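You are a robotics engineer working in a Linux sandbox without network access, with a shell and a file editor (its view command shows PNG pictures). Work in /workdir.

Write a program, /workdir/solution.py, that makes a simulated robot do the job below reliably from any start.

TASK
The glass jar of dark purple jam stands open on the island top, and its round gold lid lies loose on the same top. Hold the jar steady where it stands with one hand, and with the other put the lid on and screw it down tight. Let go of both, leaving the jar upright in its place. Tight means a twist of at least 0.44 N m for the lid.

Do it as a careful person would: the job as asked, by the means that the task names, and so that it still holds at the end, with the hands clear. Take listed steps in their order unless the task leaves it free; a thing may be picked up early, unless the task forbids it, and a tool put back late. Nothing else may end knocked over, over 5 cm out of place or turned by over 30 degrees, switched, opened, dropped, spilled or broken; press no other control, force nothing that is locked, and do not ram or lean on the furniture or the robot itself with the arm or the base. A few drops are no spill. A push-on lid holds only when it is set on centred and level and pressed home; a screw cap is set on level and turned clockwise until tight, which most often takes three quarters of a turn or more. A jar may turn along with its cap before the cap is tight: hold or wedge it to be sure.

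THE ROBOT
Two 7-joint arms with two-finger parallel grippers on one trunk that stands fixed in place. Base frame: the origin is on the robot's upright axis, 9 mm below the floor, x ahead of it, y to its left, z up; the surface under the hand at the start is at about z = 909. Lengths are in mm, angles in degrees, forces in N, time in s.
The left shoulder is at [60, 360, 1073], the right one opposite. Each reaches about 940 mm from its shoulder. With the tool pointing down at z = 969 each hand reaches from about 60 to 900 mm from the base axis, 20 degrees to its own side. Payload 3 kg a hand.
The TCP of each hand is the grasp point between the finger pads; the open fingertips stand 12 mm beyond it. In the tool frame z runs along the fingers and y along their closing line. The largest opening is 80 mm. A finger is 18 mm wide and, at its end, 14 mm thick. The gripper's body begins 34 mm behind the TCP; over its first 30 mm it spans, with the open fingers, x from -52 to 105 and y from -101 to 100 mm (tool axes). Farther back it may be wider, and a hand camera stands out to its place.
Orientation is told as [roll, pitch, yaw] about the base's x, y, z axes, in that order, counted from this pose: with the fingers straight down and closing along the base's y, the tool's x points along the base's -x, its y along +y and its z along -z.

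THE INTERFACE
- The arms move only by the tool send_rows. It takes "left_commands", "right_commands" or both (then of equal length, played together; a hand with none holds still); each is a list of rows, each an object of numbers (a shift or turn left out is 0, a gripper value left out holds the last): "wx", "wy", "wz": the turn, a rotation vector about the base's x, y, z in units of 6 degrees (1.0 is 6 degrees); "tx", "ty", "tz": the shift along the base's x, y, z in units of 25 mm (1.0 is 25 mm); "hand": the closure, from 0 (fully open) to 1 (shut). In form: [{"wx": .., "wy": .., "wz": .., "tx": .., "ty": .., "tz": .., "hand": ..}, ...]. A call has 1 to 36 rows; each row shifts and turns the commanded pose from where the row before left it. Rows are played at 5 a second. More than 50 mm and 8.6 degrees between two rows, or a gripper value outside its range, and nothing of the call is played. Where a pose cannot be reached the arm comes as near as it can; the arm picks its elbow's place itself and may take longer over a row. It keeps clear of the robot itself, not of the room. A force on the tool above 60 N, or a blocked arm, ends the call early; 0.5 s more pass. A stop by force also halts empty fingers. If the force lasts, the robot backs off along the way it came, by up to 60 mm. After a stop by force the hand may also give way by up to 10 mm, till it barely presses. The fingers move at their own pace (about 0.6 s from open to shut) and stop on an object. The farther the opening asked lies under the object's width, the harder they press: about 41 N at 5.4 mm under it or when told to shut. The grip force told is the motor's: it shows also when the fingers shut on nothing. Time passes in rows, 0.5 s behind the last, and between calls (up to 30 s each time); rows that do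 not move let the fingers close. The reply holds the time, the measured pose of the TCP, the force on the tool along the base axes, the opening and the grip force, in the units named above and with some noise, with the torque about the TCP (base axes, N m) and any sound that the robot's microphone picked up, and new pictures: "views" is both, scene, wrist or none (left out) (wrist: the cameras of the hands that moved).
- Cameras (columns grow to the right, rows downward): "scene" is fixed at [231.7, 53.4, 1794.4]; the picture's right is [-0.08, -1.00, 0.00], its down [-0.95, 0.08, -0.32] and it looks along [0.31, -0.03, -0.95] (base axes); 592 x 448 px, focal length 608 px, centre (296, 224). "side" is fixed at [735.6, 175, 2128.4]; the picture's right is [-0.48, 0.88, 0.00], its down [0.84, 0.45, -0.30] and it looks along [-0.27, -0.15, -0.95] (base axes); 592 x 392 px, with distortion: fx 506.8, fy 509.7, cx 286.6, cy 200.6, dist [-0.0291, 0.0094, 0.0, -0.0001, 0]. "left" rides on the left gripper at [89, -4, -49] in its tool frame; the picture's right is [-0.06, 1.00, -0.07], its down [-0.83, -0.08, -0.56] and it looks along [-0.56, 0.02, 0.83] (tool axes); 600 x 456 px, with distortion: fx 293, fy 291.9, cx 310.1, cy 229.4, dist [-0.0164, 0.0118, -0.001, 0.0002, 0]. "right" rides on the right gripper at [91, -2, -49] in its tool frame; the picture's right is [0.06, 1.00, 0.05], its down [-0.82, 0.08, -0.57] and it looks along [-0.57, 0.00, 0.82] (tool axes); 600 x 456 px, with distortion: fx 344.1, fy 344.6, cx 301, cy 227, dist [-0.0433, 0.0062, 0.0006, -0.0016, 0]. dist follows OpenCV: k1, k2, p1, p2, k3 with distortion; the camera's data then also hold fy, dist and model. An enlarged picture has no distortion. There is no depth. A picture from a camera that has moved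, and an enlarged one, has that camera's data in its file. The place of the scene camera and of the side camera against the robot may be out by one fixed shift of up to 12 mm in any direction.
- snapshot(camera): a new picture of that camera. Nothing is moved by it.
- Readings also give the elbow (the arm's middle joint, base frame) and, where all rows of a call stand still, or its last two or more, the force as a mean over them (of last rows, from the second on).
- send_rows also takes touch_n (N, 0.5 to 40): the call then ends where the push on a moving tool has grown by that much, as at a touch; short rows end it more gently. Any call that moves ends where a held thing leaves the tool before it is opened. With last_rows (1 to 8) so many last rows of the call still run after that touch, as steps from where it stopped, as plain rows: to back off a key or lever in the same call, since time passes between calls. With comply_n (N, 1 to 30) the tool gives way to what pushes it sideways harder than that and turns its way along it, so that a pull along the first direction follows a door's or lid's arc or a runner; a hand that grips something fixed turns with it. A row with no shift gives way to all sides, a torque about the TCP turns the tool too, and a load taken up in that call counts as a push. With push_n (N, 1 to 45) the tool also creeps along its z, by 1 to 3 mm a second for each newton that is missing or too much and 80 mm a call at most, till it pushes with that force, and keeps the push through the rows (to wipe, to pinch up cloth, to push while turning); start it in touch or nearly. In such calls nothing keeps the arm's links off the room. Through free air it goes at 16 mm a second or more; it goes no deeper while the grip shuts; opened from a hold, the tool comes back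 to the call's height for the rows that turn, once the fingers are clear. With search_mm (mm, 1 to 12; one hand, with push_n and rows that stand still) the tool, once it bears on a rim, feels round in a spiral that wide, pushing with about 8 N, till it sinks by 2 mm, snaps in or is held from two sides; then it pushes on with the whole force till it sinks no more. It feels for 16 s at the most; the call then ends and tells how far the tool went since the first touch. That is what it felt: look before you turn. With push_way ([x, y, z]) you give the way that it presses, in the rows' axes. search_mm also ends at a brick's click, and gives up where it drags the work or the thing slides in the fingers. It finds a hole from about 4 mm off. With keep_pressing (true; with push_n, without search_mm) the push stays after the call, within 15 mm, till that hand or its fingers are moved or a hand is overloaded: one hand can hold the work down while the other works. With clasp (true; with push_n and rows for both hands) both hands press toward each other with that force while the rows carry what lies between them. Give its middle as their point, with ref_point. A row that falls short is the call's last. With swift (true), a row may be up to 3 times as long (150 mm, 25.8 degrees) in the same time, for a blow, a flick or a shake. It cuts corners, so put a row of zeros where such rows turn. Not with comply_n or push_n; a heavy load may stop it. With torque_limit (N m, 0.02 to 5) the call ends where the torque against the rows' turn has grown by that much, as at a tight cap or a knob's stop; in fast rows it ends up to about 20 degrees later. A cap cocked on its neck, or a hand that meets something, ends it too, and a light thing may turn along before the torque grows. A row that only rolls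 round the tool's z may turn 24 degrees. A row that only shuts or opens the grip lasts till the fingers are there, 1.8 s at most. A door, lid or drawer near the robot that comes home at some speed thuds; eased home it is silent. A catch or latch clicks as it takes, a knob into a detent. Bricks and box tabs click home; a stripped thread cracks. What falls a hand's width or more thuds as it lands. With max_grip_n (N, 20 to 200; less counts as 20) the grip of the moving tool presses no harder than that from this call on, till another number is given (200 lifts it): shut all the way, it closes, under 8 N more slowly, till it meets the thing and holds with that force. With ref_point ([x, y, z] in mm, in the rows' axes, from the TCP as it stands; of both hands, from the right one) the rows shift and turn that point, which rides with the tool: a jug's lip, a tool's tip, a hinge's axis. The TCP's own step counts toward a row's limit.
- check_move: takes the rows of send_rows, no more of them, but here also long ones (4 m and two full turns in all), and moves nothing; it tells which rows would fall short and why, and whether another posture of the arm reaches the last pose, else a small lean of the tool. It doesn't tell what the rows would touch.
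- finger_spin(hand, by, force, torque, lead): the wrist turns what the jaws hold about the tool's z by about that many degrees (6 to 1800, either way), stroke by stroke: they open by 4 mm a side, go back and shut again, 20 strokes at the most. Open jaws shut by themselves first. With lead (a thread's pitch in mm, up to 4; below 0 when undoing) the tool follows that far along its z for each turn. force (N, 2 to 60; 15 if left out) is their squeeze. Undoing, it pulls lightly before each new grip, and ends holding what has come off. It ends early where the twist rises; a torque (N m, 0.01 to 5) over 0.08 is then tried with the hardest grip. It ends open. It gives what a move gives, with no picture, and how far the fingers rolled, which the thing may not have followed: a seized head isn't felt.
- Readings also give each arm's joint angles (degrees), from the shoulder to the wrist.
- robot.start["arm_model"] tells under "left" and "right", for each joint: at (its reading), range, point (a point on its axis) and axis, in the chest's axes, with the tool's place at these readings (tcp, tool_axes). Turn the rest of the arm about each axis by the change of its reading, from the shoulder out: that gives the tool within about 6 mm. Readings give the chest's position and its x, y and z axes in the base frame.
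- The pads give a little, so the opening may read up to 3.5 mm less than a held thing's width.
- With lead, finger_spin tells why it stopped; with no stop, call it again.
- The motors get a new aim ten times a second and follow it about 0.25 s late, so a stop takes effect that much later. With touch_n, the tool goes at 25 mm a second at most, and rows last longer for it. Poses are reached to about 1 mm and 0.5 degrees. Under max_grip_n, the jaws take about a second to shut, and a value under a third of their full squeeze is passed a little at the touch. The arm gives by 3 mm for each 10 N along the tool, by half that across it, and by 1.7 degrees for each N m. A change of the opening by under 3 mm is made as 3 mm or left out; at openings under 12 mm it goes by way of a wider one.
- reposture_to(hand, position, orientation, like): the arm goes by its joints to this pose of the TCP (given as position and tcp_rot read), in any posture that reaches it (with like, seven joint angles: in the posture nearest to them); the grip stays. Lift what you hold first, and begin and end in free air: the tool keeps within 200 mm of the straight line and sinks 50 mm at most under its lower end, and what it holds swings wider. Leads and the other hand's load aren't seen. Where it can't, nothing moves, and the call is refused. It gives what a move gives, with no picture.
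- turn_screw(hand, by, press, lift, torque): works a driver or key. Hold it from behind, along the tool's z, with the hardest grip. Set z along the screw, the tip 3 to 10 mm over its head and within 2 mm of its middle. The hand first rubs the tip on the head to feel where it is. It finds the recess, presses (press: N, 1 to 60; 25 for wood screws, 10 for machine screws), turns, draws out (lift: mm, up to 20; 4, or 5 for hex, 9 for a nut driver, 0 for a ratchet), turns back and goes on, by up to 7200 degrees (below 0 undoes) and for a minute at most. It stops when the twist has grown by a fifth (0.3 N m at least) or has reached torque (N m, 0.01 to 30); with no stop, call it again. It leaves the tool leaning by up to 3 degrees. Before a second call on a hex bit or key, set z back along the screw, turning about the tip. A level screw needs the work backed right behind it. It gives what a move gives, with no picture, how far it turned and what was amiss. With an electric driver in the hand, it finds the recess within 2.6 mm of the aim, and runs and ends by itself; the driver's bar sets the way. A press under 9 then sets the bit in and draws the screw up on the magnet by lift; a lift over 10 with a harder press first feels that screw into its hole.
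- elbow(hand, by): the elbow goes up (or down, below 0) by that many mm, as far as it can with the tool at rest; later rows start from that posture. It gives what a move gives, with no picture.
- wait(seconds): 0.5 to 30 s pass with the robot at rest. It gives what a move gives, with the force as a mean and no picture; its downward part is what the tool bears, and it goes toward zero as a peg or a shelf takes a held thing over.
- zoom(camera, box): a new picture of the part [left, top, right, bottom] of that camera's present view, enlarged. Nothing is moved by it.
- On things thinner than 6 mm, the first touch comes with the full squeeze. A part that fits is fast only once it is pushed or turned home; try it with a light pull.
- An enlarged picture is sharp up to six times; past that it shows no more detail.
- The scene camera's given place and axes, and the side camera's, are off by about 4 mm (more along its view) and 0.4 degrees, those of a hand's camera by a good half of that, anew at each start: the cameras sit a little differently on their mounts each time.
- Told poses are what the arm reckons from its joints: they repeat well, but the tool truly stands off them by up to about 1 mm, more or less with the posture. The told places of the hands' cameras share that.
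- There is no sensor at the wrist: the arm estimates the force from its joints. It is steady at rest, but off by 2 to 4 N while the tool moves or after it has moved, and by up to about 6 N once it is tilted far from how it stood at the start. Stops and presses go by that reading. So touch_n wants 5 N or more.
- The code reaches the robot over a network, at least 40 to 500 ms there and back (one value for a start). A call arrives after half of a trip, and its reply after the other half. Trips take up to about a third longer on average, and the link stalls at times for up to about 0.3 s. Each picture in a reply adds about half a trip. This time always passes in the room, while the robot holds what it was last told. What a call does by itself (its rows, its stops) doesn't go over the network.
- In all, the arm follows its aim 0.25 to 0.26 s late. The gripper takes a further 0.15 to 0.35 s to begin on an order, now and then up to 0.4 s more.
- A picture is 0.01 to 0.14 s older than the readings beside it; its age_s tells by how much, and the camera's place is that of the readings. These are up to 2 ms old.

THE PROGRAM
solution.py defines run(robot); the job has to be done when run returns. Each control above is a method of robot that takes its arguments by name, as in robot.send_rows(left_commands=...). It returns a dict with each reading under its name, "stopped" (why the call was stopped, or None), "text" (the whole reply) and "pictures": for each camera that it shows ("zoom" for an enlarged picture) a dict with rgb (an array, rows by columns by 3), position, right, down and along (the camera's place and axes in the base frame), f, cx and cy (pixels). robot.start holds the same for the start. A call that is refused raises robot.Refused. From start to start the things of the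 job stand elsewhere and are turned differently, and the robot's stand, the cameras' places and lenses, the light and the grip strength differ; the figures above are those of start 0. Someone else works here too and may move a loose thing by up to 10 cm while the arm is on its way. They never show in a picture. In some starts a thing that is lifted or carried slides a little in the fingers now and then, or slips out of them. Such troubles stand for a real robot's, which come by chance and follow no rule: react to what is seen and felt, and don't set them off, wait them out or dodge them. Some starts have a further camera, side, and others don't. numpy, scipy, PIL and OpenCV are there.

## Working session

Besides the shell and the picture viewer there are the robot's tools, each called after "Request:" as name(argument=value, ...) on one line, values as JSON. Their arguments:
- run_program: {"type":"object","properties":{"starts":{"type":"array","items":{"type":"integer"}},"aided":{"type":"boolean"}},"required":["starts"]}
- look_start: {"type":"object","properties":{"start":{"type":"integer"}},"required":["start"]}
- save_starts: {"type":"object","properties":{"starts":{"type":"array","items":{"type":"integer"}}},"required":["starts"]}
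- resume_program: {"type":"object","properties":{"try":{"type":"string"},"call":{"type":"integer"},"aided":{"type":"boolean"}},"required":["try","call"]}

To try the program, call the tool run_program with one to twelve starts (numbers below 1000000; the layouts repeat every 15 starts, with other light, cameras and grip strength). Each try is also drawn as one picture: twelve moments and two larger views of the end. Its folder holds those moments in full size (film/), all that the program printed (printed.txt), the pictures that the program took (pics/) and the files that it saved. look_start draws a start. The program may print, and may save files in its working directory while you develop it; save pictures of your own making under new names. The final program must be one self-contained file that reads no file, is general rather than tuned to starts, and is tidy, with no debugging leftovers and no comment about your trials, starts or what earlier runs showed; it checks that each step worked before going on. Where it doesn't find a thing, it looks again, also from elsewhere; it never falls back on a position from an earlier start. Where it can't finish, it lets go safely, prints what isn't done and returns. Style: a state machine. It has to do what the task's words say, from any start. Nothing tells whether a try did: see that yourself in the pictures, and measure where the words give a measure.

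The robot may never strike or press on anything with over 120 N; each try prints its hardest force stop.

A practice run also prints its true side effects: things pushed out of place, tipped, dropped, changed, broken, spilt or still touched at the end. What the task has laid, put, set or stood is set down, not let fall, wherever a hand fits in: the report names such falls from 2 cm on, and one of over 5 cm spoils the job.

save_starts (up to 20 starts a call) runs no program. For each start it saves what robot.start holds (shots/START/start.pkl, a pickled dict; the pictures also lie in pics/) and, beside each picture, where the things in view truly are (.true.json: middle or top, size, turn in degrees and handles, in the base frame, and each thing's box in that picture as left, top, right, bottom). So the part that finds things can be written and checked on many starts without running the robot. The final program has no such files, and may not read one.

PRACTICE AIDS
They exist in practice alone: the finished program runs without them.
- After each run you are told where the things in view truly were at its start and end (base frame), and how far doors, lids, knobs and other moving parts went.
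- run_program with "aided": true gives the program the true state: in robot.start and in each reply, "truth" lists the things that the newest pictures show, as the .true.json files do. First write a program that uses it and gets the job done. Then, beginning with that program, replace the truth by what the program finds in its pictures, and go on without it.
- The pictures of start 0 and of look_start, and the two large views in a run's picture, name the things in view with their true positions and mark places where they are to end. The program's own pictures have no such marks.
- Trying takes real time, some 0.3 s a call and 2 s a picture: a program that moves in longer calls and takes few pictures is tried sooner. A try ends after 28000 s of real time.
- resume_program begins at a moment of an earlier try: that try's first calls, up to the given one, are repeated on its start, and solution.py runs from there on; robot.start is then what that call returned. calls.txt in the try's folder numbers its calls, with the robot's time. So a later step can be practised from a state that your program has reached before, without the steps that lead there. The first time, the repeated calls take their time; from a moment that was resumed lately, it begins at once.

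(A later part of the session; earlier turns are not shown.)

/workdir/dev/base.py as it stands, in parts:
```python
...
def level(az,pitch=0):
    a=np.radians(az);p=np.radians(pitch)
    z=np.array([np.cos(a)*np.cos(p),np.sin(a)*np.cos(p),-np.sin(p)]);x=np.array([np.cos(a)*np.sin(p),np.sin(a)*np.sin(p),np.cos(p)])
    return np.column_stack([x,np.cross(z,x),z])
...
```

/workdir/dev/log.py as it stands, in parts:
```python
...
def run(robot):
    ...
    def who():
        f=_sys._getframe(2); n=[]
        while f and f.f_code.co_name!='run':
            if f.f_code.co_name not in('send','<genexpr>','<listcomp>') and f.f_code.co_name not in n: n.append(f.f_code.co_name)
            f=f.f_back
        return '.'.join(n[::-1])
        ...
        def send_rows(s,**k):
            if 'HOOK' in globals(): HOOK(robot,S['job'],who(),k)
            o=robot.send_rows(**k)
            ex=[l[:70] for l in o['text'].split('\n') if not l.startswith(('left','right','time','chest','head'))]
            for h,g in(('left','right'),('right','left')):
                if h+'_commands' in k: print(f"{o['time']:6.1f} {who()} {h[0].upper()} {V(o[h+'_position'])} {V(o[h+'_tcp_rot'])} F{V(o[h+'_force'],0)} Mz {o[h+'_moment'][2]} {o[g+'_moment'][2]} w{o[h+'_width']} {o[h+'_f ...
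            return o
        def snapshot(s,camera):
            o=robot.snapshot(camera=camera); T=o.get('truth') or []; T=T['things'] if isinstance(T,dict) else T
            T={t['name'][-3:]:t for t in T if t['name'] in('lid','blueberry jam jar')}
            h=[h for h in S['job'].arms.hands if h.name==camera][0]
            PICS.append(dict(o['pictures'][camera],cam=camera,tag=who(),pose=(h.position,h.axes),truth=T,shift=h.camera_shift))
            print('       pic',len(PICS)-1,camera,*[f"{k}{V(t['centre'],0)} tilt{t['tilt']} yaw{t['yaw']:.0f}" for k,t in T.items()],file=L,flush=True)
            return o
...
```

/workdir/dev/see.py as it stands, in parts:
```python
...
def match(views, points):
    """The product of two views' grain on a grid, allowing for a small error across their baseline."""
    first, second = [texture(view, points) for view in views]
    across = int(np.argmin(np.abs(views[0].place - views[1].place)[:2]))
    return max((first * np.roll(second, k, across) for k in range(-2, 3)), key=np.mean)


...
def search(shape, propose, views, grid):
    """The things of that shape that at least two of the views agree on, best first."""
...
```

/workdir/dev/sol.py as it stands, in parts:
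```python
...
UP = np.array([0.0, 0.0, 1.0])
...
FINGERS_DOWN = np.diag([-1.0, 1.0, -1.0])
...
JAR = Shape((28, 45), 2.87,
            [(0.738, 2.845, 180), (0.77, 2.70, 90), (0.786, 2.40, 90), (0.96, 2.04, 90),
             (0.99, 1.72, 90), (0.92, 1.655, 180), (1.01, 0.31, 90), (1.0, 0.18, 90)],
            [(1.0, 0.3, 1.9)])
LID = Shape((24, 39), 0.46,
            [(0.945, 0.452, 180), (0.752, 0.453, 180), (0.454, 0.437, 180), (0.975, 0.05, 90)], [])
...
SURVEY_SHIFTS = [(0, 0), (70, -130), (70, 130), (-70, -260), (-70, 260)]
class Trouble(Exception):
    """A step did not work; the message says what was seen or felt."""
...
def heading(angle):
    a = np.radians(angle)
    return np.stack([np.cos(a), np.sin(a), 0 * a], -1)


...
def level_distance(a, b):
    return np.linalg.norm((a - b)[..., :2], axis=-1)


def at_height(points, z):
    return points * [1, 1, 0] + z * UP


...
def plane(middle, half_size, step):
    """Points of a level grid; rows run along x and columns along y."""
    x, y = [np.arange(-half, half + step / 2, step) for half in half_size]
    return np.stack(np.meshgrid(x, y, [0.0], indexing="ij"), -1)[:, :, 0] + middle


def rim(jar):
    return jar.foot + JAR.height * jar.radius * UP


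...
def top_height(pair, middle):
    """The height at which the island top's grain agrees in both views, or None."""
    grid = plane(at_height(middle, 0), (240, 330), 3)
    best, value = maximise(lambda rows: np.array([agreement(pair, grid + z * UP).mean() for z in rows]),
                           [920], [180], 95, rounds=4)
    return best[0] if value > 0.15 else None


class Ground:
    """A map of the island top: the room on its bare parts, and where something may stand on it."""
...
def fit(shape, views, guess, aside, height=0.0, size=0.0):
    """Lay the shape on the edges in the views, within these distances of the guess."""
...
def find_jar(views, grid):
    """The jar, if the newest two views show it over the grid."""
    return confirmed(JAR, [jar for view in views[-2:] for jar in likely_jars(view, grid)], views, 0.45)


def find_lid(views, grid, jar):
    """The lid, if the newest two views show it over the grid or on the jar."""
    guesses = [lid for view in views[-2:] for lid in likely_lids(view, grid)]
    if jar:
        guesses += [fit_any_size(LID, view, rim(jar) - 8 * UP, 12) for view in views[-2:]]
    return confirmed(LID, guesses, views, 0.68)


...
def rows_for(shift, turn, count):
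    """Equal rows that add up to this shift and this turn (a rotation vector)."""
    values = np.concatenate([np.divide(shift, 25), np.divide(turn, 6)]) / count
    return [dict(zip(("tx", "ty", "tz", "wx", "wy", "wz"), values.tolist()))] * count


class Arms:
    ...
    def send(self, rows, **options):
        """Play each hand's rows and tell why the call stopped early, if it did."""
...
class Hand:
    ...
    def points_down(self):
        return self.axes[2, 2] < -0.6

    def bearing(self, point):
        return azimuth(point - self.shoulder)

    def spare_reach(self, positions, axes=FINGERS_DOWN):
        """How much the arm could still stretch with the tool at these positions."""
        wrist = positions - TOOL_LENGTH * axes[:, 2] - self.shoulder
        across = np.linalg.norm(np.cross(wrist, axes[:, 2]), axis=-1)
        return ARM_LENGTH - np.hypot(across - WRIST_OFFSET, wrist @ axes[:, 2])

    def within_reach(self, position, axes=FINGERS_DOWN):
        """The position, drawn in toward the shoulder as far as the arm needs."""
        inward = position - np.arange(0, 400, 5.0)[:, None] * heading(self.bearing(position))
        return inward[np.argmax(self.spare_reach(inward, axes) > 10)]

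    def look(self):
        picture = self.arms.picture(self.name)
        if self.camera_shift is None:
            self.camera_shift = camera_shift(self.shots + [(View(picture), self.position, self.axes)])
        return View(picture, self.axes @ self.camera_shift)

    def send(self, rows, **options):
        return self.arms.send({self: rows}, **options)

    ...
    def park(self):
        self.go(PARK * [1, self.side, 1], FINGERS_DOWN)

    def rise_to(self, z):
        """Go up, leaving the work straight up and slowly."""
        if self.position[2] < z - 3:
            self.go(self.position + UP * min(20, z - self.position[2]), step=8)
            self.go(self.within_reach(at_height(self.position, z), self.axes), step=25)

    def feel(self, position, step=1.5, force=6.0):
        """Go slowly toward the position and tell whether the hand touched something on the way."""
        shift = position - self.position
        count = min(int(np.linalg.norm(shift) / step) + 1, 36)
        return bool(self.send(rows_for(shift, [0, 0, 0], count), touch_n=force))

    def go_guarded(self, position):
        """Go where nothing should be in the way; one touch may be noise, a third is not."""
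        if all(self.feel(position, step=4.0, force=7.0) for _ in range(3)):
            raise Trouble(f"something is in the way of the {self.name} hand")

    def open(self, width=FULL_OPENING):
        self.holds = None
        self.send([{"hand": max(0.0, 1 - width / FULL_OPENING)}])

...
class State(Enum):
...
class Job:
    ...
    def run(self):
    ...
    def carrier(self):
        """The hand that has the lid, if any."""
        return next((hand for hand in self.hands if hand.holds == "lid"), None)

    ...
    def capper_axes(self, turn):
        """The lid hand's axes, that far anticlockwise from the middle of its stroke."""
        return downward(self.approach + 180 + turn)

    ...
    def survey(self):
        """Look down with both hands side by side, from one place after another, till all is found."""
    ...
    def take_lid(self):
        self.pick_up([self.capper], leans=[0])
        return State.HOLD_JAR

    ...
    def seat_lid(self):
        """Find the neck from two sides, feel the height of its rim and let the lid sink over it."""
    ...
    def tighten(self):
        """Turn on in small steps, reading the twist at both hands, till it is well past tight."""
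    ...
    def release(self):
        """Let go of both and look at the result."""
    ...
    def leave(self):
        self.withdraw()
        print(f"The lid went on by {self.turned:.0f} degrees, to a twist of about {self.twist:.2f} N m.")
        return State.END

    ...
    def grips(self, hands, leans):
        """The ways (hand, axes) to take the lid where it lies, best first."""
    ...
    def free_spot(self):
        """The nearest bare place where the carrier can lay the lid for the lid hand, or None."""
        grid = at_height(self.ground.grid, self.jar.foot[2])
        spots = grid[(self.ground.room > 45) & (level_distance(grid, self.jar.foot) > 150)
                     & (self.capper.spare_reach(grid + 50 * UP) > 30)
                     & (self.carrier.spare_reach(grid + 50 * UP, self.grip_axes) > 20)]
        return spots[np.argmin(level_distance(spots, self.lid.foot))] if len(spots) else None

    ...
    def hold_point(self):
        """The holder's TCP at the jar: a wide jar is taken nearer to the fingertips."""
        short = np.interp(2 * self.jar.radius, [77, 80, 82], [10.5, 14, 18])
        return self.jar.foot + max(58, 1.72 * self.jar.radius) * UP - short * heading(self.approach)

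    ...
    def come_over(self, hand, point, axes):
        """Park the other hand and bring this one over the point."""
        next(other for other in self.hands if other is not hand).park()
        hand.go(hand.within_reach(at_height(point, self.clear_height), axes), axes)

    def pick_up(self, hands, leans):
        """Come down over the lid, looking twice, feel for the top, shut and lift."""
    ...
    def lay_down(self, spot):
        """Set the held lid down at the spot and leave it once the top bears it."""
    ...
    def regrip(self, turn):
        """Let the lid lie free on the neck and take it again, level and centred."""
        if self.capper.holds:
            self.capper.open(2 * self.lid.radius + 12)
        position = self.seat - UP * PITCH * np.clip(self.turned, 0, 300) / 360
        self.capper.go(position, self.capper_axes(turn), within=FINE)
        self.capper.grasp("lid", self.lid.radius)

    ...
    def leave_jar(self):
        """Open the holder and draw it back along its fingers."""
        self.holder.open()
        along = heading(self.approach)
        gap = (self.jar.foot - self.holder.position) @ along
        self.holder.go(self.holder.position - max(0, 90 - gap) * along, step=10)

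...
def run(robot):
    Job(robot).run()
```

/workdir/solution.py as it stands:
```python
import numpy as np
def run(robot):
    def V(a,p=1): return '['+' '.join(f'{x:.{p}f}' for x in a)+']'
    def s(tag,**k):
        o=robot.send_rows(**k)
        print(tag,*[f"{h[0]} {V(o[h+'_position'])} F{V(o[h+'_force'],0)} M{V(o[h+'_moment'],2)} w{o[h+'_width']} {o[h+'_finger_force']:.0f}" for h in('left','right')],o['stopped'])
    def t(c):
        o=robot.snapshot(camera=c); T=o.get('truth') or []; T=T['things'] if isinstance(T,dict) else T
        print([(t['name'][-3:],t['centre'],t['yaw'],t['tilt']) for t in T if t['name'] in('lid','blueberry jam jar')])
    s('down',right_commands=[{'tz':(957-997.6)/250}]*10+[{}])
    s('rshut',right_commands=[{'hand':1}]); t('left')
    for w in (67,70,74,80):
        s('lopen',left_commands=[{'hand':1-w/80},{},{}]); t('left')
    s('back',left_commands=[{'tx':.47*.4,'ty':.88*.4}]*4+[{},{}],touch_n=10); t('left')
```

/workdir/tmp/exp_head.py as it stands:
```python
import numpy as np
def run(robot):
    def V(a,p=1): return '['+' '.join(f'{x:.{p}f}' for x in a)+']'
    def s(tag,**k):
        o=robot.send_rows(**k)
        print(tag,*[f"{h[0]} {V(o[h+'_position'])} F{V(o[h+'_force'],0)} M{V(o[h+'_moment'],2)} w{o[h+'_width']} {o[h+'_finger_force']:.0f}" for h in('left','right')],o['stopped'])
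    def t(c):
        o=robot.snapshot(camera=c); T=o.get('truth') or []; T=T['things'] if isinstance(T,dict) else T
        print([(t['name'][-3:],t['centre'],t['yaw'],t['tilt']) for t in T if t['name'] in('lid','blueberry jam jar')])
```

```bash
cd /workdir; cat > tmp/st.py <<'EOF'
import sys,re,glob
for d in sorted(sum([glob.glob(f'/workdir/runs/{a}_start*') for a in sys.argv[1:]],[]),key=lambda d:int(d.split('start')[1])):
    L=open(d+'/log.txt').read().split('\n')
    sc=lambda key:' '.join(l.split(' s')[-1][1:] for l in L if key in l)
    grip=[l.split()[-1] for l in L if 'hold_jar.grasp' in l]
    seat=[('search'+re.search(r'touch: (\[.*?\])',l).group(1) if 'first touch' in l else 'push') for l in L if re.match(r' *[\d.]+ seat_lid(\.call)? ',l)]
    slips=[l.split()[1].replace('.call','')+l[l.index(' ['):l.index(']')+1] for l in L if 'left the tool' in l]
    jar=[]
    for l in L:
        m=re.search(r'jar\[(\S+) (\S+) \S+\] tilt(\S+) yaw(\S+)',l)
        if m and (not jar or jar[-1][1]!=m.groups()): jar.append((l.split()[1],m.groups()))
    print(d.split('/')[-1],'g',*grip,'| hold',sc('fit hold_jar JAR n1'),'| seat',sc('fit seat_lid'),*seat,'| T',sum(bool(re.match(r' *[\d.]+ tighten(\.call)? ',l)) for l in L),'| rel',sc('fit release'),sc('fit leave'),'|',*slips)
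    if jar: print('      ',' '.join(f"{i}:{g[0]},{g[1]},{g[3]}" for i,g in jar))
EOF
python tmp/st.py 015
```

```text
015_start18 g 66 | hold .84 .89 .87 .48 | seat .57 push search[1.2, -0.1, -6.9] | T 3 | rel .90 .69  |
       0:687,93,-95 10:688,93,-96
015_start19 g 32 | hold .93 .84 .86 .52 | seat .57 | T 5 | rel .84 .70  |
       0:676,-191,-158 7:675,-191,-158 10:675,-190,-161
015_start20 g 41 | hold .87 .86 .76 .35 | seat .65 | T 17 | rel .99 .60  |
       0:683,-15,-107 7:682,-15,-107 10:682,-13,-119
015_start21 g 50 | hold .89 .82 .88 .62 | seat .63 | T 3 | rel .89 .77  |
       0:680,-93,-89 10:679,-93,-90 11:671,-92,-86
015_start22 g 38 | hold .86 .82 .81 .53 | seat .57 | T 3 | rel .87 .60  |
       0:754,-110,141 11:755,-110,141 14:754,-110,140
015_start23 g 56 | hold .87 .83 .81 .41 | seat .62 | T 3 | rel .89 .65  |
       0:700,-50,148 7:702,-51,149 10:701,-51,147
015_start24 g 46 | hold .84 .81 .83 .48 | seat .59 push search[-0.9, -1.2, -7.3] | T 2 | rel .79 .66  | take_lid.pick_up.rise_to.go [689.7 246.5 998.4]
       0:542,160,100 14:543,160,99
015_start25 g 33 | hold .87 .89 .84 .71 | seat .60 | T 8 | rel .94 .71  |
       0:586,1,-84 10:586,1,-85
015_start26 g 67 | hold .86 .84 .80 .56 | seat .58 push search[-1.0, 1.0, -6.8] | T 3 | rel .99 .30  | take_lid.pick_up.rise_to.go [624.2 17.1 957.8] hold_jar.stand_by.go [569.9 -206.8 997.1]
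       0:522,-380,39 15:522,-379,39 18:521,-377,38 19:564,-313,38
015_start27 g 48 | hold .78 .83 .86 .48 | seat .65 | T 11 | rel .84 .72  |
       0:718,-61,-12 8:718,-60,-12 9:718,-61,-12 10:717,-60,-19
015_start28 g 66 | hold .82 .79 .81 .48 | seat .60 push search[-2.7, 0.1, -7.0] | T 3 | rel .80 .63  |
       0:649,-149,95 7:651,-149,96 10:650,-149,95
015_start29 g 49 | hold .81 .84 .83 .75 | seat .64 push | T 3 | rel .92 .70  | take_lid.pick_up.rise_to.go [672.9 99.0 932.7]
       0:546,-67,27 11:547,-67,27 14:547,-67,25 15:541,-65,20
```

```bash
cd /workdir; grep -n " 149.0 \| 151.2 " runs/015_start26/calls.txt; cp tmp/exp_head.py solution.py; cat >> solution.py <<'EOF'
    def jar():
        o=robot.snapshot(camera='left'); T=o['truth']; T=T['things'] if isinstance(T,dict) else T
        return np.array([x for x in T if x['name']=='blueberry jam jar'][0]['centre'])
    for force,sg in((200,1),(20,-1)):
        out=[]
        for i in range(10):
            c=jar(); o=robot.send_rows(left_commands=[{'hand':1},{},{},{}],max_grip_n=force); w=o['left_width']; f=o['left_finger_force']
            c=jar(); robot.wait(seconds=3)
            o=robot.send_rows(left_commands=[{'hand':0}]); c2=jar()
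            out.append(f"{np.linalg.norm(c2-c):.0f}(w{w},{f:.0f})")
            r=c-np.array(o['left_position'])
            robot.send_rows(left_commands=[{'wz':sg*2.5/6},{}],ref_point=[r[0],r[1],0])
        print(force,*out)
EOF
```

```text
60:60 149.0 s send_rows
61:61 151.2 s send_rows
```

Request:
resume_program(try="runs/015_start26", call=60, aided=true)

```text
start 26: the program ran to its end; ended at 345 s after 140 calls; force stops 0; side effects: food/cap is still touched; picture: runs/020_start26/film.png
truly, at the start (base frame, mm): blueberry jam jar middle [522.0, -380.0, 908.0], turned 39.0 degrees; lid middle [624.0, 17.0, 867.0], turned -43.0 degrees; felt pad middle [702.0, -365.0, 863.0], turned -95.0 degrees; felt pad middle [715.0, -395.0, 863.0], turned -58.0 degrees; bare wooden block middle [750.0, -546.0, 879.0], turned -88.0 degrees; felt pad backing card middle [732.0, -370.0, 861.0], turned -67.0 degrees; felt pad middle [731.0, -353.0, 863.0], turned -21.0 degrees; felt pad middle [744.0, -383.0, 863.0], turned 16.0 degrees; bare wooden block middle [779.0, -450.0, 879.0], turned -66.0 degrees
truly, at the end (base frame, mm): blueberry jam jar middle [521.0, -385.0, 908.0], turned 63.0 degrees; lid middle [461.0, -495.0, 987.0], turned -80.0 degrees; felt pad middle [702.0, -365.0, 863.0], turned -95.0 degrees; felt pad middle [715.0, -395.0, 863.0], turned -58.0 degrees; felt pad middle [731.0, -353.0, 863.0], turned -21.0 degrees; felt pad backing card middle [732.0, -370.0, 861.0], turned -67.0 degrees; felt pad middle [744.0, -383.0, 863.0], turned 16.0 degrees; bare wooden block middle [779.0, -450.0, 879.0], turned -66.0 degrees; bare wooden block middle [750.0, -546.0, 879.0], turned -88.0 degrees; left island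 drawer middle [677.0, -149.0, 713.0], slid to 0.0 (shut 0.0, open 316.0); rhinestone strip middle [775.0, -635.0, 862.0], turned -115.0 degrees; rhinestone strip middle [785.0, -640.0, 862.0], turned -115.0 degrees; rhinestone strip middle [796.0, -645.0, 862.0], turned -115.0 degrees; gem backing card middle [804.0, -649.0, 861.0], turned -115.0 degrees; rhinestone strip middle [806.0, -650.0, 862.0], turned -115.0 degrees; gold wooden block middle [923.0, -457.0, 879.0], turned -64.0 degrees
truly, parts that move: left island drawer slides from 0 (shut) to 316 (open) mm: 0 at the start, 0 to 0 on the way, 0 at the end
200 9(w63.7,67) 8(w63.7,67) 8(w63.4,66) 8(w63.4,66) 8(w62.6,67) 8(w62.6,66) 0(w62.6,67) 0(w62.6,67) 0(w63.0,68) 0(w63.0,67)
20 0(w63.4,21) 0(w63.4,20) 0(w63.4,21) 0(w63.0,19) 0(w62.6,21) 0(w62.6,20) 0(w63.0,20) 0(w63.4,21) 4(w63.4,21) 0(w62.6,21)
```

```bash
cd /workdir; cp tmp/exp_head.py solution.py; cat >> solution.py <<'EOF'
    from scipy.spatial.transform import Rotation
    def jar():
        o=robot.snapshot(camera='left'); T=o['truth']; T=T['things'] if isinstance(T,dict) else T
        j=[x for x in T if x['name']=='blueberry jam jar'][0]; return np.array(j['centre']),j['yaw']
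    def rows(shift,turn,n):
        v=np.r_[np.array(shift)/25,np.array(turn)/6]/n; return [dict(zip(('tx','ty','tz','wx','wy','wz'),v.tolist()))]*n
    def hd(a): return np.array([np.cos(np.radians(a)),np.sin(np.radians(a)),0])
    U=np.array([0,0,1.]); Z=U*0
    def go(p,a):
        for _ in range(2):
            o=robot.send_rows(left_commands=[{}]); R=Rotation.from_euler('xyz',o['left_tcp_rot'],degrees=True).as_matrix()@np.diag([-1,1,-1])
            z=hd(a);y=hd(a-90);T=np.column_stack([np.cross(y,z),y,z])
            robot.send_rows(left_commands=rows(p-o['left_position'],Rotation.from_matrix(T@R.T).as_rotvec(degrees=True),4)+[{}])
    for mode in('none','down4','zig4','zig8'):
        out=[]
        for i in range(4):
            c,yaw=jar(); a=yaw-39+62+3*i
            go(np.r_[(c-10.5*hd(a))[:2],917],a)
            o=robot.send_rows(left_commands=[{'hand':1},{},{},{}]); c,_=jar()
            o=robot.send_rows(left_commands=[{'hand':0}]); c2,_=jar()
            st=None
            if mode!='none':
                d=int(mode[-1]); side=hd(a+90)*(2.5 if mode[0]=='z' else 0); t=hd(a+90)*np.degrees(d/200)
                R=rows(side-U*d/2,t/2,3)+rows(-2*side-U*d/2,t/2,4)+rows(side,Z,1)
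                o=robot.send_rows(left_commands=R+[{}]); st=o['left_force']
            c3,_=jar()
            robot.send_rows(left_commands=rows(-25*hd(a),Z,4)+[{}]); c4,_=jar()
            out.append(f"{np.linalg.norm(c2-c):.0f}/{np.linalg.norm(c3-c):.0f}/{np.linalg.norm(c4-c3):.0f} {st and st[2]};")
        print(mode,*out)
EOF
```

```text
(no output)
```

Request:
resume_program(try="runs/015_start26", call=60, aided=true)

```text
start 26: the program crashed; ended at 151 s after 3 calls; force stops 0; side effects: food/cap is still touched; picture: runs/021_start26/film.png
truly, at the start (base frame, mm): blueberry jam jar middle [522.0, -380.0, 908.0], turned 39.0 degrees; lid middle [624.0, 17.0, 867.0], turned -43.0 degrees; felt pad middle [702.0, -365.0, 863.0], turned -95.0 degrees; felt pad middle [715.0, -395.0, 863.0], turned -58.0 degrees; bare wooden block middle [750.0, -546.0, 879.0], turned -88.0 degrees; felt pad backing card middle [732.0, -370.0, 861.0], turned -67.0 degrees; felt pad middle [731.0, -353.0, 863.0], turned -21.0 degrees; felt pad middle [744.0, -383.0, 863.0], turned 16.0 degrees; bare wooden block middle [779.0, -450.0, 879.0], turned -66.0 degrees
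truly, at the end (base frame, mm): blueberry jam jar middle [522.0, -380.0, 908.0], turned 39.0 degrees; lid middle [461.0, -495.0, 987.0], turned -79.0 degrees; felt pad middle [702.0, -365.0, 863.0], turned -95.0 degrees; felt pad middle [715.0, -395.0, 863.0], turned -58.0 degrees; felt pad middle [731.0, -353.0, 863.0], turned -21.0 degrees; felt pad backing card middle [732.0, -370.0, 861.0], turned -67.0 degrees; felt pad middle [744.0, -383.0, 863.0], turned 16.0 degrees; bare wooden block middle [779.0, -450.0, 879.0], turned -66.0 degrees; bare wooden block middle [750.0, -546.0, 879.0], turned -88.0 degrees; left island drawer middle [677.0, -149.0, 713.0], slid to 0.0 (shut 0.0, open 316.0); rhinestone strip middle [775.0, -635.0, 862.0], turned -115.0 degrees; rhinestone strip middle [785.0, -640.0, 862.0], turned -115.0 degrees; rhinestone strip middle [796.0, -645.0, 862.0], turned -115.0 degrees; gem backing card middle [804.0, -649.0, 861.0], turned -115.0 degrees; rhinestone strip middle [806.0, -650.0, 862.0], turned -115.0 degrees; gold wooden block middle [923.0, -457.0, 879.0], turned -64.0 degrees
truly, parts that move: left island drawer slides from 0 (shut) to 316 (open) mm: 0 at the start, 0 to 0 on the way, 0 at the end
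Traceback (most recent call last):
  File "solution.py", line 27, in run
    go(np.r_[(c-10.5*hd(a))[:2],917],a)
    ~~^^^^^^^^^^^^^^^^^^^^^^^^^^^^^^^^^
  File "solution.py", line 22, in go
    robot.send_rows(left_commands=rows(p-o['left_position'],Rotation.from_matrix(T@R.T).as_rotvec(degrees=True),4)+[{}])
    ~~~~~~~~~~~~~~~^^^^^^^^^^^^^^^^^^^^^^^^^^^^^^^^^^^^^^^^^^^^^^^^^^^^^^^^^^^^^^^^^^^^^^^^^^^^^^^^^^^^^^^^^^^^^^^^^^^^^
Refused: row 1 steps farther than a row can; nothing moved
```

```bash
cd /workdir; sed -i 's/a=yaw-39+62+3\*i/a=yaw-39-118+3*i/' solution.py
```

```text
(no output)
```

Request:
resume_program(try="runs/015_start26", call=60, aided=true)

```text
start 26: the program ran to its end; ended at 375 s after 204 calls; force stops 0; side effects: food/cap is still touched; picture: runs/022_start26/film.png
truly, at the start (base frame, mm): blueberry jam jar middle [522.0, -380.0, 908.0], turned 39.0 degrees; lid middle [624.0, 17.0, 867.0], turned -43.0 degrees; felt pad middle [702.0, -365.0, 863.0], turned -95.0 degrees; felt pad middle [715.0, -395.0, 863.0], turned -58.0 degrees; bare wooden block middle [750.0, -546.0, 879.0], turned -88.0 degrees; felt pad backing card middle [732.0, -370.0, 861.0], turned -67.0 degrees; felt pad middle [731.0, -353.0, 863.0], turned -21.0 degrees; felt pad middle [744.0, -383.0, 863.0], turned 16.0 degrees; bare wooden block middle [779.0, -450.0, 879.0], turned -66.0 degrees
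truly, at the end (base frame, mm): blueberry jam jar middle [525.0, -381.0, 908.0], turned 41.0 degrees; lid middle [461.0, -495.0, 987.0], turned -80.0 degrees; felt pad middle [702.0, -365.0, 863.0], turned -95.0 degrees; felt pad middle [715.0, -395.0, 863.0], turned -58.0 degrees; felt pad middle [731.0, -353.0, 863.0], turned -21.0 degrees; felt pad backing card middle [732.0, -370.0, 861.0], turned -67.0 degrees; felt pad middle [744.0, -383.0, 863.0], turned 16.0 degrees; bare wooden block middle [779.0, -450.0, 879.0], turned -66.0 degrees; bare wooden block middle [750.0, -546.0, 879.0], turned -88.0 degrees; left island drawer middle [677.0, -149.0, 713.0], slid to 0.0 (shut 0.0, open 316.0); rhinestone strip middle [775.0, -635.0, 862.0], turned -115.0 degrees; rhinestone strip middle [785.0, -640.0, 862.0], turned -115.0 degrees; rhinestone strip middle [796.0, -645.0, 862.0], turned -115.0 degrees; gem backing card middle [804.0, -649.0, 861.0], turned -115.0 degrees; rhinestone strip middle [806.0, -650.0, 862.0], turned -115.0 degrees; gold wooden block middle [923.0, -457.0, 879.0], turned -64.0 degrees
truly, parts that move: left island drawer slides from 0 (shut) to 316 (open) mm: 0 at the start, 0 to 0 on the way, 0 at the end
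none 1/1/0 None; 1/1/0 None; 0/0/0 None; 0/0/0 None;
down4 0/0/0 -3.2; 0/0/0 -0.1; 0/0/0 -2.2; 0/0/0 -0.5;
zig4 8/5/0 -0.6; 0/0/0 -3.4; 0/0/0 -1.6; 0/0/0 -0.9;
zig8 1/1/0 4.2; 1/1/0 3.3; 0/0/0 3.6; 0/0/0 1.8;
```

```bash
cd /workdir; python - <<'EOF'
s=open('solution.py').read()
s=s[:s.index("    for mode in(")]+'''    rng=np.random.default_rng(1); n=0; modes=['zig4','zig8','none','down8']; out={m:[] for m in modes}; a=-118
    for i in range(70):
        if i:
            c,yaw=jar(); a=-118+rng.uniform(-8,8)
            go(np.r_[(c-rng.uniform(9.5,12.5)*hd(a))[:2],917],a)
        o=robot.send_rows(left_commands=[{'hand':1},{}]); c,_=jar()
        o=robot.send_rows(left_commands=[{'hand':0}]); c2,_=jar()
        if np.linalg.norm(c2-c)<6.5: continue
        mode=modes[n%4]; n+=1; st=None
        if mode!='none':
            d=int(mode[-1]); side=hd(a+90)*(2.5 if mode[0]=='z' else 0); t=hd(a+90)*np.degrees(d/200)
            R=rows(side-U*d/2,t/2,3)+rows(-2*side-U*d/2,t/2,4)+rows(side,Z,1)
            o=robot.send_rows(left_commands=R+[{}]); st=o['left_force']
        c3,_=jar()
        robot.send_rows(left_commands=rows(-20*hd(a),Z,4)+[{}]); c4,_=jar()
        robot.send_rows(left_commands=rows(20*hd(a),Z,4)+[{'hand':1},{},{},{},{}])
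        robot.send_rows(left_commands=[{'hand':0}])
        c5,_=jar()
        if np.linalg.norm(c5-c)>6.5:
            for _ in range(2):
                side=hd(a+90)*2.5; t=hd(a+90)*np.degrees(8/200)
                robot.send_rows(left_commands=rows(side-U*4,t/2,3)+rows(-2*side-U*4,t/2,4)+rows(side+U*8,-t,4))
        out[mode].append(f"{i}:{np.linalg.norm(c2-c):.0f}/{np.linalg.norm(c3-c):.0f}/{np.linalg.norm(c4-c3):.0f} {st and st[2]};")
        if c5[0]<510: break
    print(out)
'''
open('solution.py','w').write(s)
EOF
```

```text
(no output)
```

Request:
resume_program(try="runs/015_start26", call=60, aided=true)

```text
start 26: the program ran to its end; ended at 343 s after 171 calls; force stops 0; side effects: food/cap is still touched; picture: runs/023_start26/film.png
truly, at the start (base frame, mm): blueberry jam jar middle [522.0, -380.0, 908.0], turned 39.0 degrees; lid middle [624.0, 17.0, 867.0], turned -43.0 degrees; felt pad middle [702.0, -365.0, 863.0], turned -95.0 degrees; felt pad middle [715.0, -395.0, 863.0], turned -58.0 degrees; bare wooden block middle [750.0, -546.0, 879.0], turned -88.0 degrees; felt pad backing card middle [732.0, -370.0, 861.0], turned -67.0 degrees; felt pad middle [731.0, -353.0, 863.0], turned -21.0 degrees; felt pad middle [744.0, -383.0, 863.0], turned 16.0 degrees; bare wooden block middle [779.0, -450.0, 879.0], turned -66.0 degrees
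truly, at the end (base frame, mm): blueberry jam jar middle [505.0, -371.0, 908.0], turned 35.0 degrees; lid middle [461.0, -495.0, 987.0], turned -80.0 degrees; felt pad middle [702.0, -365.0, 863.0], turned -95.0 degrees; felt pad middle [715.0, -395.0, 863.0], turned -58.0 degrees; felt pad middle [731.0, -353.0, 863.0], turned -21.0 degrees; felt pad backing card middle [732.0, -370.0, 861.0], turned -67.0 degrees; felt pad middle [744.0, -383.0, 863.0], turned 16.0 degrees; bare wooden block middle [779.0, -450.0, 879.0], turned -66.0 degrees; bare wooden block middle [750.0, -546.0, 879.0], turned -88.0 degrees; left island drawer middle [677.0, -149.0, 713.0], slid to 0.0 (shut 0.0, open 316.0); rhinestone strip middle [775.0, -635.0, 862.0], turned -115.0 degrees; rhinestone strip middle [785.0, -640.0, 862.0], turned -115.0 degrees; rhinestone strip middle [796.0, -645.0, 862.0], turned -115.0 degrees; gem backing card middle [804.0, -649.0, 861.0], turned -115.0 degrees; rhinestone strip middle [806.0, -650.0, 862.0], turned -115.0 degrees; rhinestone strip middle [817.0, -655.0, 862.0], turned -115.0 degrees
truly, parts that move: left island drawer slides from 0 (shut) to 316 (open) mm: 0 at the start, 0 to 0 on the way, 0 at the end
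{'zig4': ['0:8/6/0 -1.2;'], 'zig8': ['17:8/6/0 4.7;'], 'none': [], 'down8': []}
```

```bash
cd /workdir; python - <<'EOF'
s=open('solution.py').read()
s=s[:s.index("    rng=np.random")]+'''    s('down',right_commands=[{'tz':(957-997.6)/250}]*10+[{}])
    s('rshut',right_commands=[{'hand':1}])
    s('lopen',left_commands=[{'hand':0},{}])
    s('back',left_commands=[{'tx':.47*.4,'ty':.88*.4}]*8+[{},{}],touch_n=10)
    for force,sg in((200,-1),(20,1)):
        out=[]
        for i in range(16):
            o=robot.send_rows(right_commands=[{'hand':1}]+[{}]*15,max_grip_n=force); w=o['right_width']; f=o['right_finger_force']
            c,_=jar()
            o=robot.send_rows(right_commands=[{'hand':1-66/80}]); c2,_=jar()
            out.append(f"{np.linalg.norm(c2-c):.0f}(w{w})")
            robot.send_rows(right_commands=[{'wz':sg*2/6},{}])
        print(force,*out)
'''
open('solution.py','w').write(s)
EOF
```

```text
(no output)
```

Request:
resume_program(try="runs/015_start26", call=102, aided=true)

```text
start 26: the program ran to its end; ended at 491 s after 164 calls; force stops 0; side effects: the hand isn't clear of food/cap; picture: runs/024_start26/film.png
truly, at the start (base frame, mm): blueberry jam jar middle [522.0, -380.0, 908.0], turned 39.0 degrees; lid middle [624.0, 17.0, 867.0], turned -43.0 degrees; felt pad middle [702.0, -365.0, 863.0], turned -95.0 degrees; felt pad middle [715.0, -395.0, 863.0], turned -58.0 degrees; bare wooden block middle [750.0, -546.0, 879.0], turned -88.0 degrees; felt pad backing card middle [732.0, -370.0, 861.0], turned -67.0 degrees; felt pad middle [731.0, -353.0, 863.0], turned -21.0 degrees; felt pad middle [744.0, -383.0, 863.0], turned 16.0 degrees; bare wooden block middle [779.0, -450.0, 879.0], turned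 -66.0 degrees
truly, at the end (base frame, mm): blueberry jam jar middle [522.0, -377.0, 908.0], turned 36.0 degrees; lid middle [522.0, -377.0, 951.0], turned 99.0 degrees; felt pad middle [702.0, -365.0, 863.0], turned -95.0 degrees; felt pad middle [731.0, -353.0, 863.0], turned -21.0 degrees; felt pad middle [715.0, -395.0, 863.0], turned -58.0 degrees; felt pad backing card middle [732.0, -370.0, 861.0], turned -67.0 degrees; felt pad middle [744.0, -383.0, 863.0], turned 16.0 degrees; bare wooden block middle [779.0, -450.0, 879.0], turned -66.0 degrees; bare wooden block middle [750.0, -546.0, 879.0], turned -88.0 degrees
down l [525.6 -368.0 916.9] F[0 4 -2] M[-0.06 -0.07 0.50] w63.7 66 r [521.3 -378.9 956.6] F[0 0 -1] M[0.05 0.15 -0.07] w79.6 0 None
rshut l [525.8 -367.8 916.9] F[2 3 -2] M[-0.12 -0.24 0.54] w63.7 66 r [520.6 -378.7 956.5] F[-0 -1 -1] M[0.18 0.28 0.07] w54.0 66 None
lopen l [525.8 -367.8 916.8] F[1 1 -3] M[-0.08 0.12 0.39] w79.6 0 r [520.8 -378.6 956.5] F[2 1 -1] M[-0.18 0.06 -0.15] w54.0 67 None
back l [563.3 -297.9 917.2] F[1 -0 -3] M[-0.27 0.15 0.27] w79.6 0 r [520.8 -378.6 956.6] F[1 1 -1] M[-0.21 0.04 -0.12] w54.0 66 None
200 0(w54.0) 0(w54.4) 0(w54.4) 0(w54.4) 0(w54.4) 0(w54.4) 0(w54.0) 0(w54.0) 0(w53.6) 0(w53.6) 0(w53.6) 0(w53.6) 0(w54.0) 0(w54.0) 0(w54.4) 0(w54.4)
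20 0(w54.7) 0(w54.7) 0(w54.7) 0(w54.7) 0(w54.4) 0(w54.4) 0(w54.0) 0(w54.0) 0(w54.4) 0(w54.7) 0(w54.7) 0(w54.7) 0(w54.7) 0(w54.7) 0(w54.7) 0(w54.7)
```

```bash
cd /workdir; cat > tmp/ed.py <<'EOF'
class Ed:
    def __init__(s,p='/workdir/dev/sol.py'): s.p=p; s.s=open(p).read()
    def r(s,a,b):
        assert s.s.count(a)==1,(s.s.count(a),a); s.s=s.s.replace(a,b)
    def between(s,a,b,new):
        assert s.s.count(a)==1,(s.s.count(a),a); i=s.s.index(a); j=s.s.index(b,i+1); s.s=s.s[:i]+new+s.s[j:]
    def save(s): open(s.p,'w').write(s.s)
EOF
cat > mk.sh <<'EOF'
#!/bin/sh
# builds the dev version: clean source + logging (+ optional hook file)
cd /workdir; cat dev/sol.py dev/log.py $1 > solution.py; python -c "import solution"; awk 'length>110' dev/sol.py
EOF
chmod +x mk.sh; sed -i "s/not in('send',/not in('send','call','picture',/" dev/log.py
PYTHONPATH=tmp python - <<'EOF'
from ed import Ed
e=Ed()
e.r('''    """A map of the island top: the room on its bare parts, and where something may stand on it."""

    def __init__(self, pair, middle):''','''    """A map of the island top without the lid: the room on its bare parts, and where things may stand."""

    def __init__(self, pair, middle, lid):''')
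e.r('''        bare = np.uint8(labels == 1 + np.argmax(stats[1:, cv2.CC_STAT_AREA]))
''','''        bare = np.uint8(labels == 1 + np.argmax(stats[1:, cv2.CC_STAT_AREA]))
        bare[level_distance(self.grid, lid.foot) < lid.radius + 30] = 1
''')
e.between('''    def survey(self):''','''    def take_lid(self):''','''    def survey(self):
        """Look down with both hands side by side, from one place after another, till both are found."""
        views, jar, lid, over_jar = [], None, None, None
        for ahead, aside in np.roll(SURVEY_SHIFTS, -(len(self.setbacks) // 2), 0):
            post = np.array([400.0 + ahead, np.clip(self.middle + aside, -250, 250), 1330.0])
            self.arms.go({hand: (post + [0, 150 * hand.side, 0], FINGERS_DOWN) for hand in self.hands})
            pair = [hand.look() for hand in self.hands]
            height = top_height(pair, post + [280, 0, 0])
            if height is None:
                continue
            views += pair
            middle = np.array([640.0, post[1], height])
            grid = plane(middle, (310, 700), 2)
            if jar is None:
                jar, over_jar = find_jar(views, grid), (pair, middle)
            if lid is None:
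                lid = find_lid(views, grid, jar)
            if jar and lid:
                self.jar, self.lid, self.ground = jar, lid, Ground(*over_jar, lid)
                self.middle = (jar.foot[1] + lid.foot[1]) / 2
                return State.PLAN
        raise Trouble(f"the {'lid' if jar else 'jar'} shows in none of the pictures")

    def plan(self):
        """Choose which hand does what, and the side from which the jar is held."""
        on_jar = np.linalg.norm(self.lid.foot - rim(self.jar)) < self.jar.radius
        self.seat = rim(self.jar) + 6 * UP if on_jar else None
        failed = Counter(setback.plan for setback in self.setbacks)
        plans = []
        for capper, holder in (self.hands, self.hands[::-1]):
            spare = capper.spare_reach(rim(self.jar) + 35 * UP)
            if spare < 5:
                continue
            direct = on_jar or bool(self.grips([capper], leans=[0]))
            for swing in (45, 30, 60):
                approach = holder.bearing(self.jar.foot) - holder.side * swing
                cost = (max(0, 60 - spare) / 5 + 30 * (spare < 15) + 20 * (not direct) + abs(swing - 45) / 3
                        + 200 * self.clutter_toward(approach) + 30 * (failed[capper, swing] // 2))
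                plans.append((cost, capper, holder, swing, approach, direct))
        if not plans:
            raise Trouble("neither hand reaches over the jar")
        _, self.capper, self.holder, swing, self.approach, direct = min(plans, key=lambda plan: plan[0])
        self.chosen = self.capper, swing
        if on_jar:
            return State.HOLD_JAR
        return State.TAKE_LID if direct else State.SHIFT_LID

    def shift_lid(self):
        """Lay the lid where the lid hand can take it from straight above."""
        self.pick_up(self.hands, leans=[0, 18, -45])
        self.lay_down()
        return State.SURVEY

''')
e.between('''    def release(self):''','''    def leave(self):''','''    def release(self):
        """Let go of the jar while the lid hand steadies it, then of the lid, and look at the result."""
        self.regrip(0)
        self.leave_jar()
        self.capper.open()
        self.capper.rise_to(self.clear_height)
        jar = fit(JAR, [self.holder.look()], self.jar, 10)
        on_neck = self.lid._replace(foot=rim(jar) - 0.33 * jar.radius * UP)
        lid = fit(LID, [self.capper.look()], on_neck, 6, height=3)
        if lid.score < 0.4 or jar.score < 0.4:
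            print("Not confirmed: the last pictures do not show the jar upright with its lid level.")
        return State.LEAVE

''')
e.between('''        for attempt in range(3):
            try:
                self.withdraw()''','''            except Trouble as trouble:
                print(f"GIVE_UP''','''        for _ in range(3):
            try:
                self.withdraw()
                break
''')
e.between('''    def free_spot(self):''','''    def hold_point(self):''','''    def free_spot(self):
        """A bare place near the lid's old one that the lid hand reaches, best far from the jar."""
        grid = at_height(self.ground.grid, self.jar.foot[2])
        to_jar = level_distance(grid, self.jar.foot)
        allowed = ((self.ground.room > 45) & (to_jar > 150) & (self.capper.spare_reach(grid + 50 * UP) > 30)
                   & (self.carrier.spare_reach(grid + 50 * UP, self.grip_axes) > 20))
        cost = (level_distance(grid, self.lid.foot) - 3 * np.minimum(to_jar, 250)
                - 3 * np.minimum(self.ground.room, 90))
        return cheapest(grid, cost, allowed)

    def waiting_place(self):
        """On the lid's way, on the side of the jar away from the holder, and best over the bare top."""
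        grid = at_height(self.ground.grid, self.clear_height)
        to_jar = level_distance(grid, self.jar.foot)
        allowed = ((to_jar > 130) & ((grid - self.jar.foot) @ heading(self.approach) > 0.3 * to_jar)
                   & (self.capper.spare_reach(grid) > 10))
        cost = level_distance(grid, self.lid.foot) + 2 * to_jar - 3 * np.minimum(self.ground.room, 90)
        return cheapest(grid, cost, allowed)

    def clutter_toward(self, approach):
        """The share of the top under the holder's way in that is not known to be bare."""
        offsets = self.ground.grid - self.jar.foot
        back, aside = -offsets @ heading(approach), offsets @ heading(approach + 90)
        under = (back > 45) & (back < 320) & (np.abs(aside) < 115)
        return (self.ground.clutter * (np.hypot(back, aside) > 110))[under].mean()

''')
e.between('''    def lay_down(self, spot):''','''    def regrip(self''','''    def lay_down(self):
        """Set the held lid down at a free spot and leave it once the top bears it."""
        hand, spot = self.carrier, self.free_spot()
        self.ground.room[level_distance(self.ground.grid, spot) < 60] = 0
        resting = spot - self.grip_axes @ self.lid_in_hand
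        self.come_over(hand, resting, self.grip_axes)
        hand.go_guarded(resting + 20 * UP)
        if not hand.feel(resting - 20 * UP):
            raise Trouble("the lid did not meet the top")
        hand.open()
        hand.rise_to(self.clear_height)
        hand.park()

    def stand_by(self):
        self.capper.go(self.waiting_place(), self.capper_axes(0), step=20)

''')
e.between('''    def leave_jar(self):''','''def run(robot):''','''    def leave_jar(self):
        """Open the holder and draw it back. Glass may cling to a pad: wipe it off, and see that it stays."""
        holder, along, across = self.holder, heading(self.approach), heading(self.approach + 90)

        def gap(jar):
            return (jar.foot - holder.position) @ along

        holder.open()
        if gap(self.jar) < 25:
            dip = 0.9 * across
            holder.send(rows_for(2.5 * across - 3 * UP, dip, 3) + rows_for(-5 * across - 3 * UP, dip, 4)
                        + rows_for(2.5 * across, STILL, 2))
            holder.go(holder.position - 30 * along, step=6)
            seen = fit(JAR, [holder.look()], self.jar._replace(foot=self.jar.foot - 15 * along), 22)
            if seen.score > 0.4 and gap(seen) < 25:
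                holder.go(holder.position + 30 * along, step=6)
                raise Trouble("the jar clings to a finger")
        holder.go(holder.position - max(0, 90 - gap(self.jar)) * along, step=10)

    def withdraw(self):
        """From wherever they are, empty both hands without dropping anything and park them."""
        if self.jar is not None:
            for hand in self.hands:
                if hand.points_down():
                    if hand.holds is None or self.seat is not None:
                        hand.open()
                    hand.rise_to(self.clear_height)
            if not self.holder.points_down():
                self.leave_jar()
                self.stand_by()
                self.holder.go(self.hold_point() - 130 * heading(self.approach) + 130 * UP)
            if self.carrier:
                self.lay_down()
        self.holder.park()
        self.capper.park()


''')
e.r('''def maximise(score''','''def cheapest(grid, cost, allowed):
    if not allowed.any():
        raise Trouble("no free place for the lid is in reach")
    return grid[allowed][np.argmin(cost[allowed])]


def maximise(score''')
e.r('''UP = np.array([0.0, 0.0, 1.0])
''','''UP = np.array([0.0, 0.0, 1.0])
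STILL = np.zeros(3)
''')
e.r("rows_for(shift, [0, 0, 0], count)","rows_for(shift, STILL, count)")
e.r("rows_for([0, 0, 0], -1.5 * UP, 2)","rows_for(STILL, -1.5 * UP, 2)")
e.r("rows_for([0, 0, 0], -angle * UP","rows_for(STILL, -angle * UP")
e.r('''        hand.go(hand.within_reach(at_height(point, self.clear_height), axes), axes)
''','''        over = hand.within_reach(at_height(point, self.clear_height), axes)
        hand.go(over, axes, step=20 if hand.holds else 35)
''')
e.save()
EOF
./mk.sh
```

```text
(no output)
```

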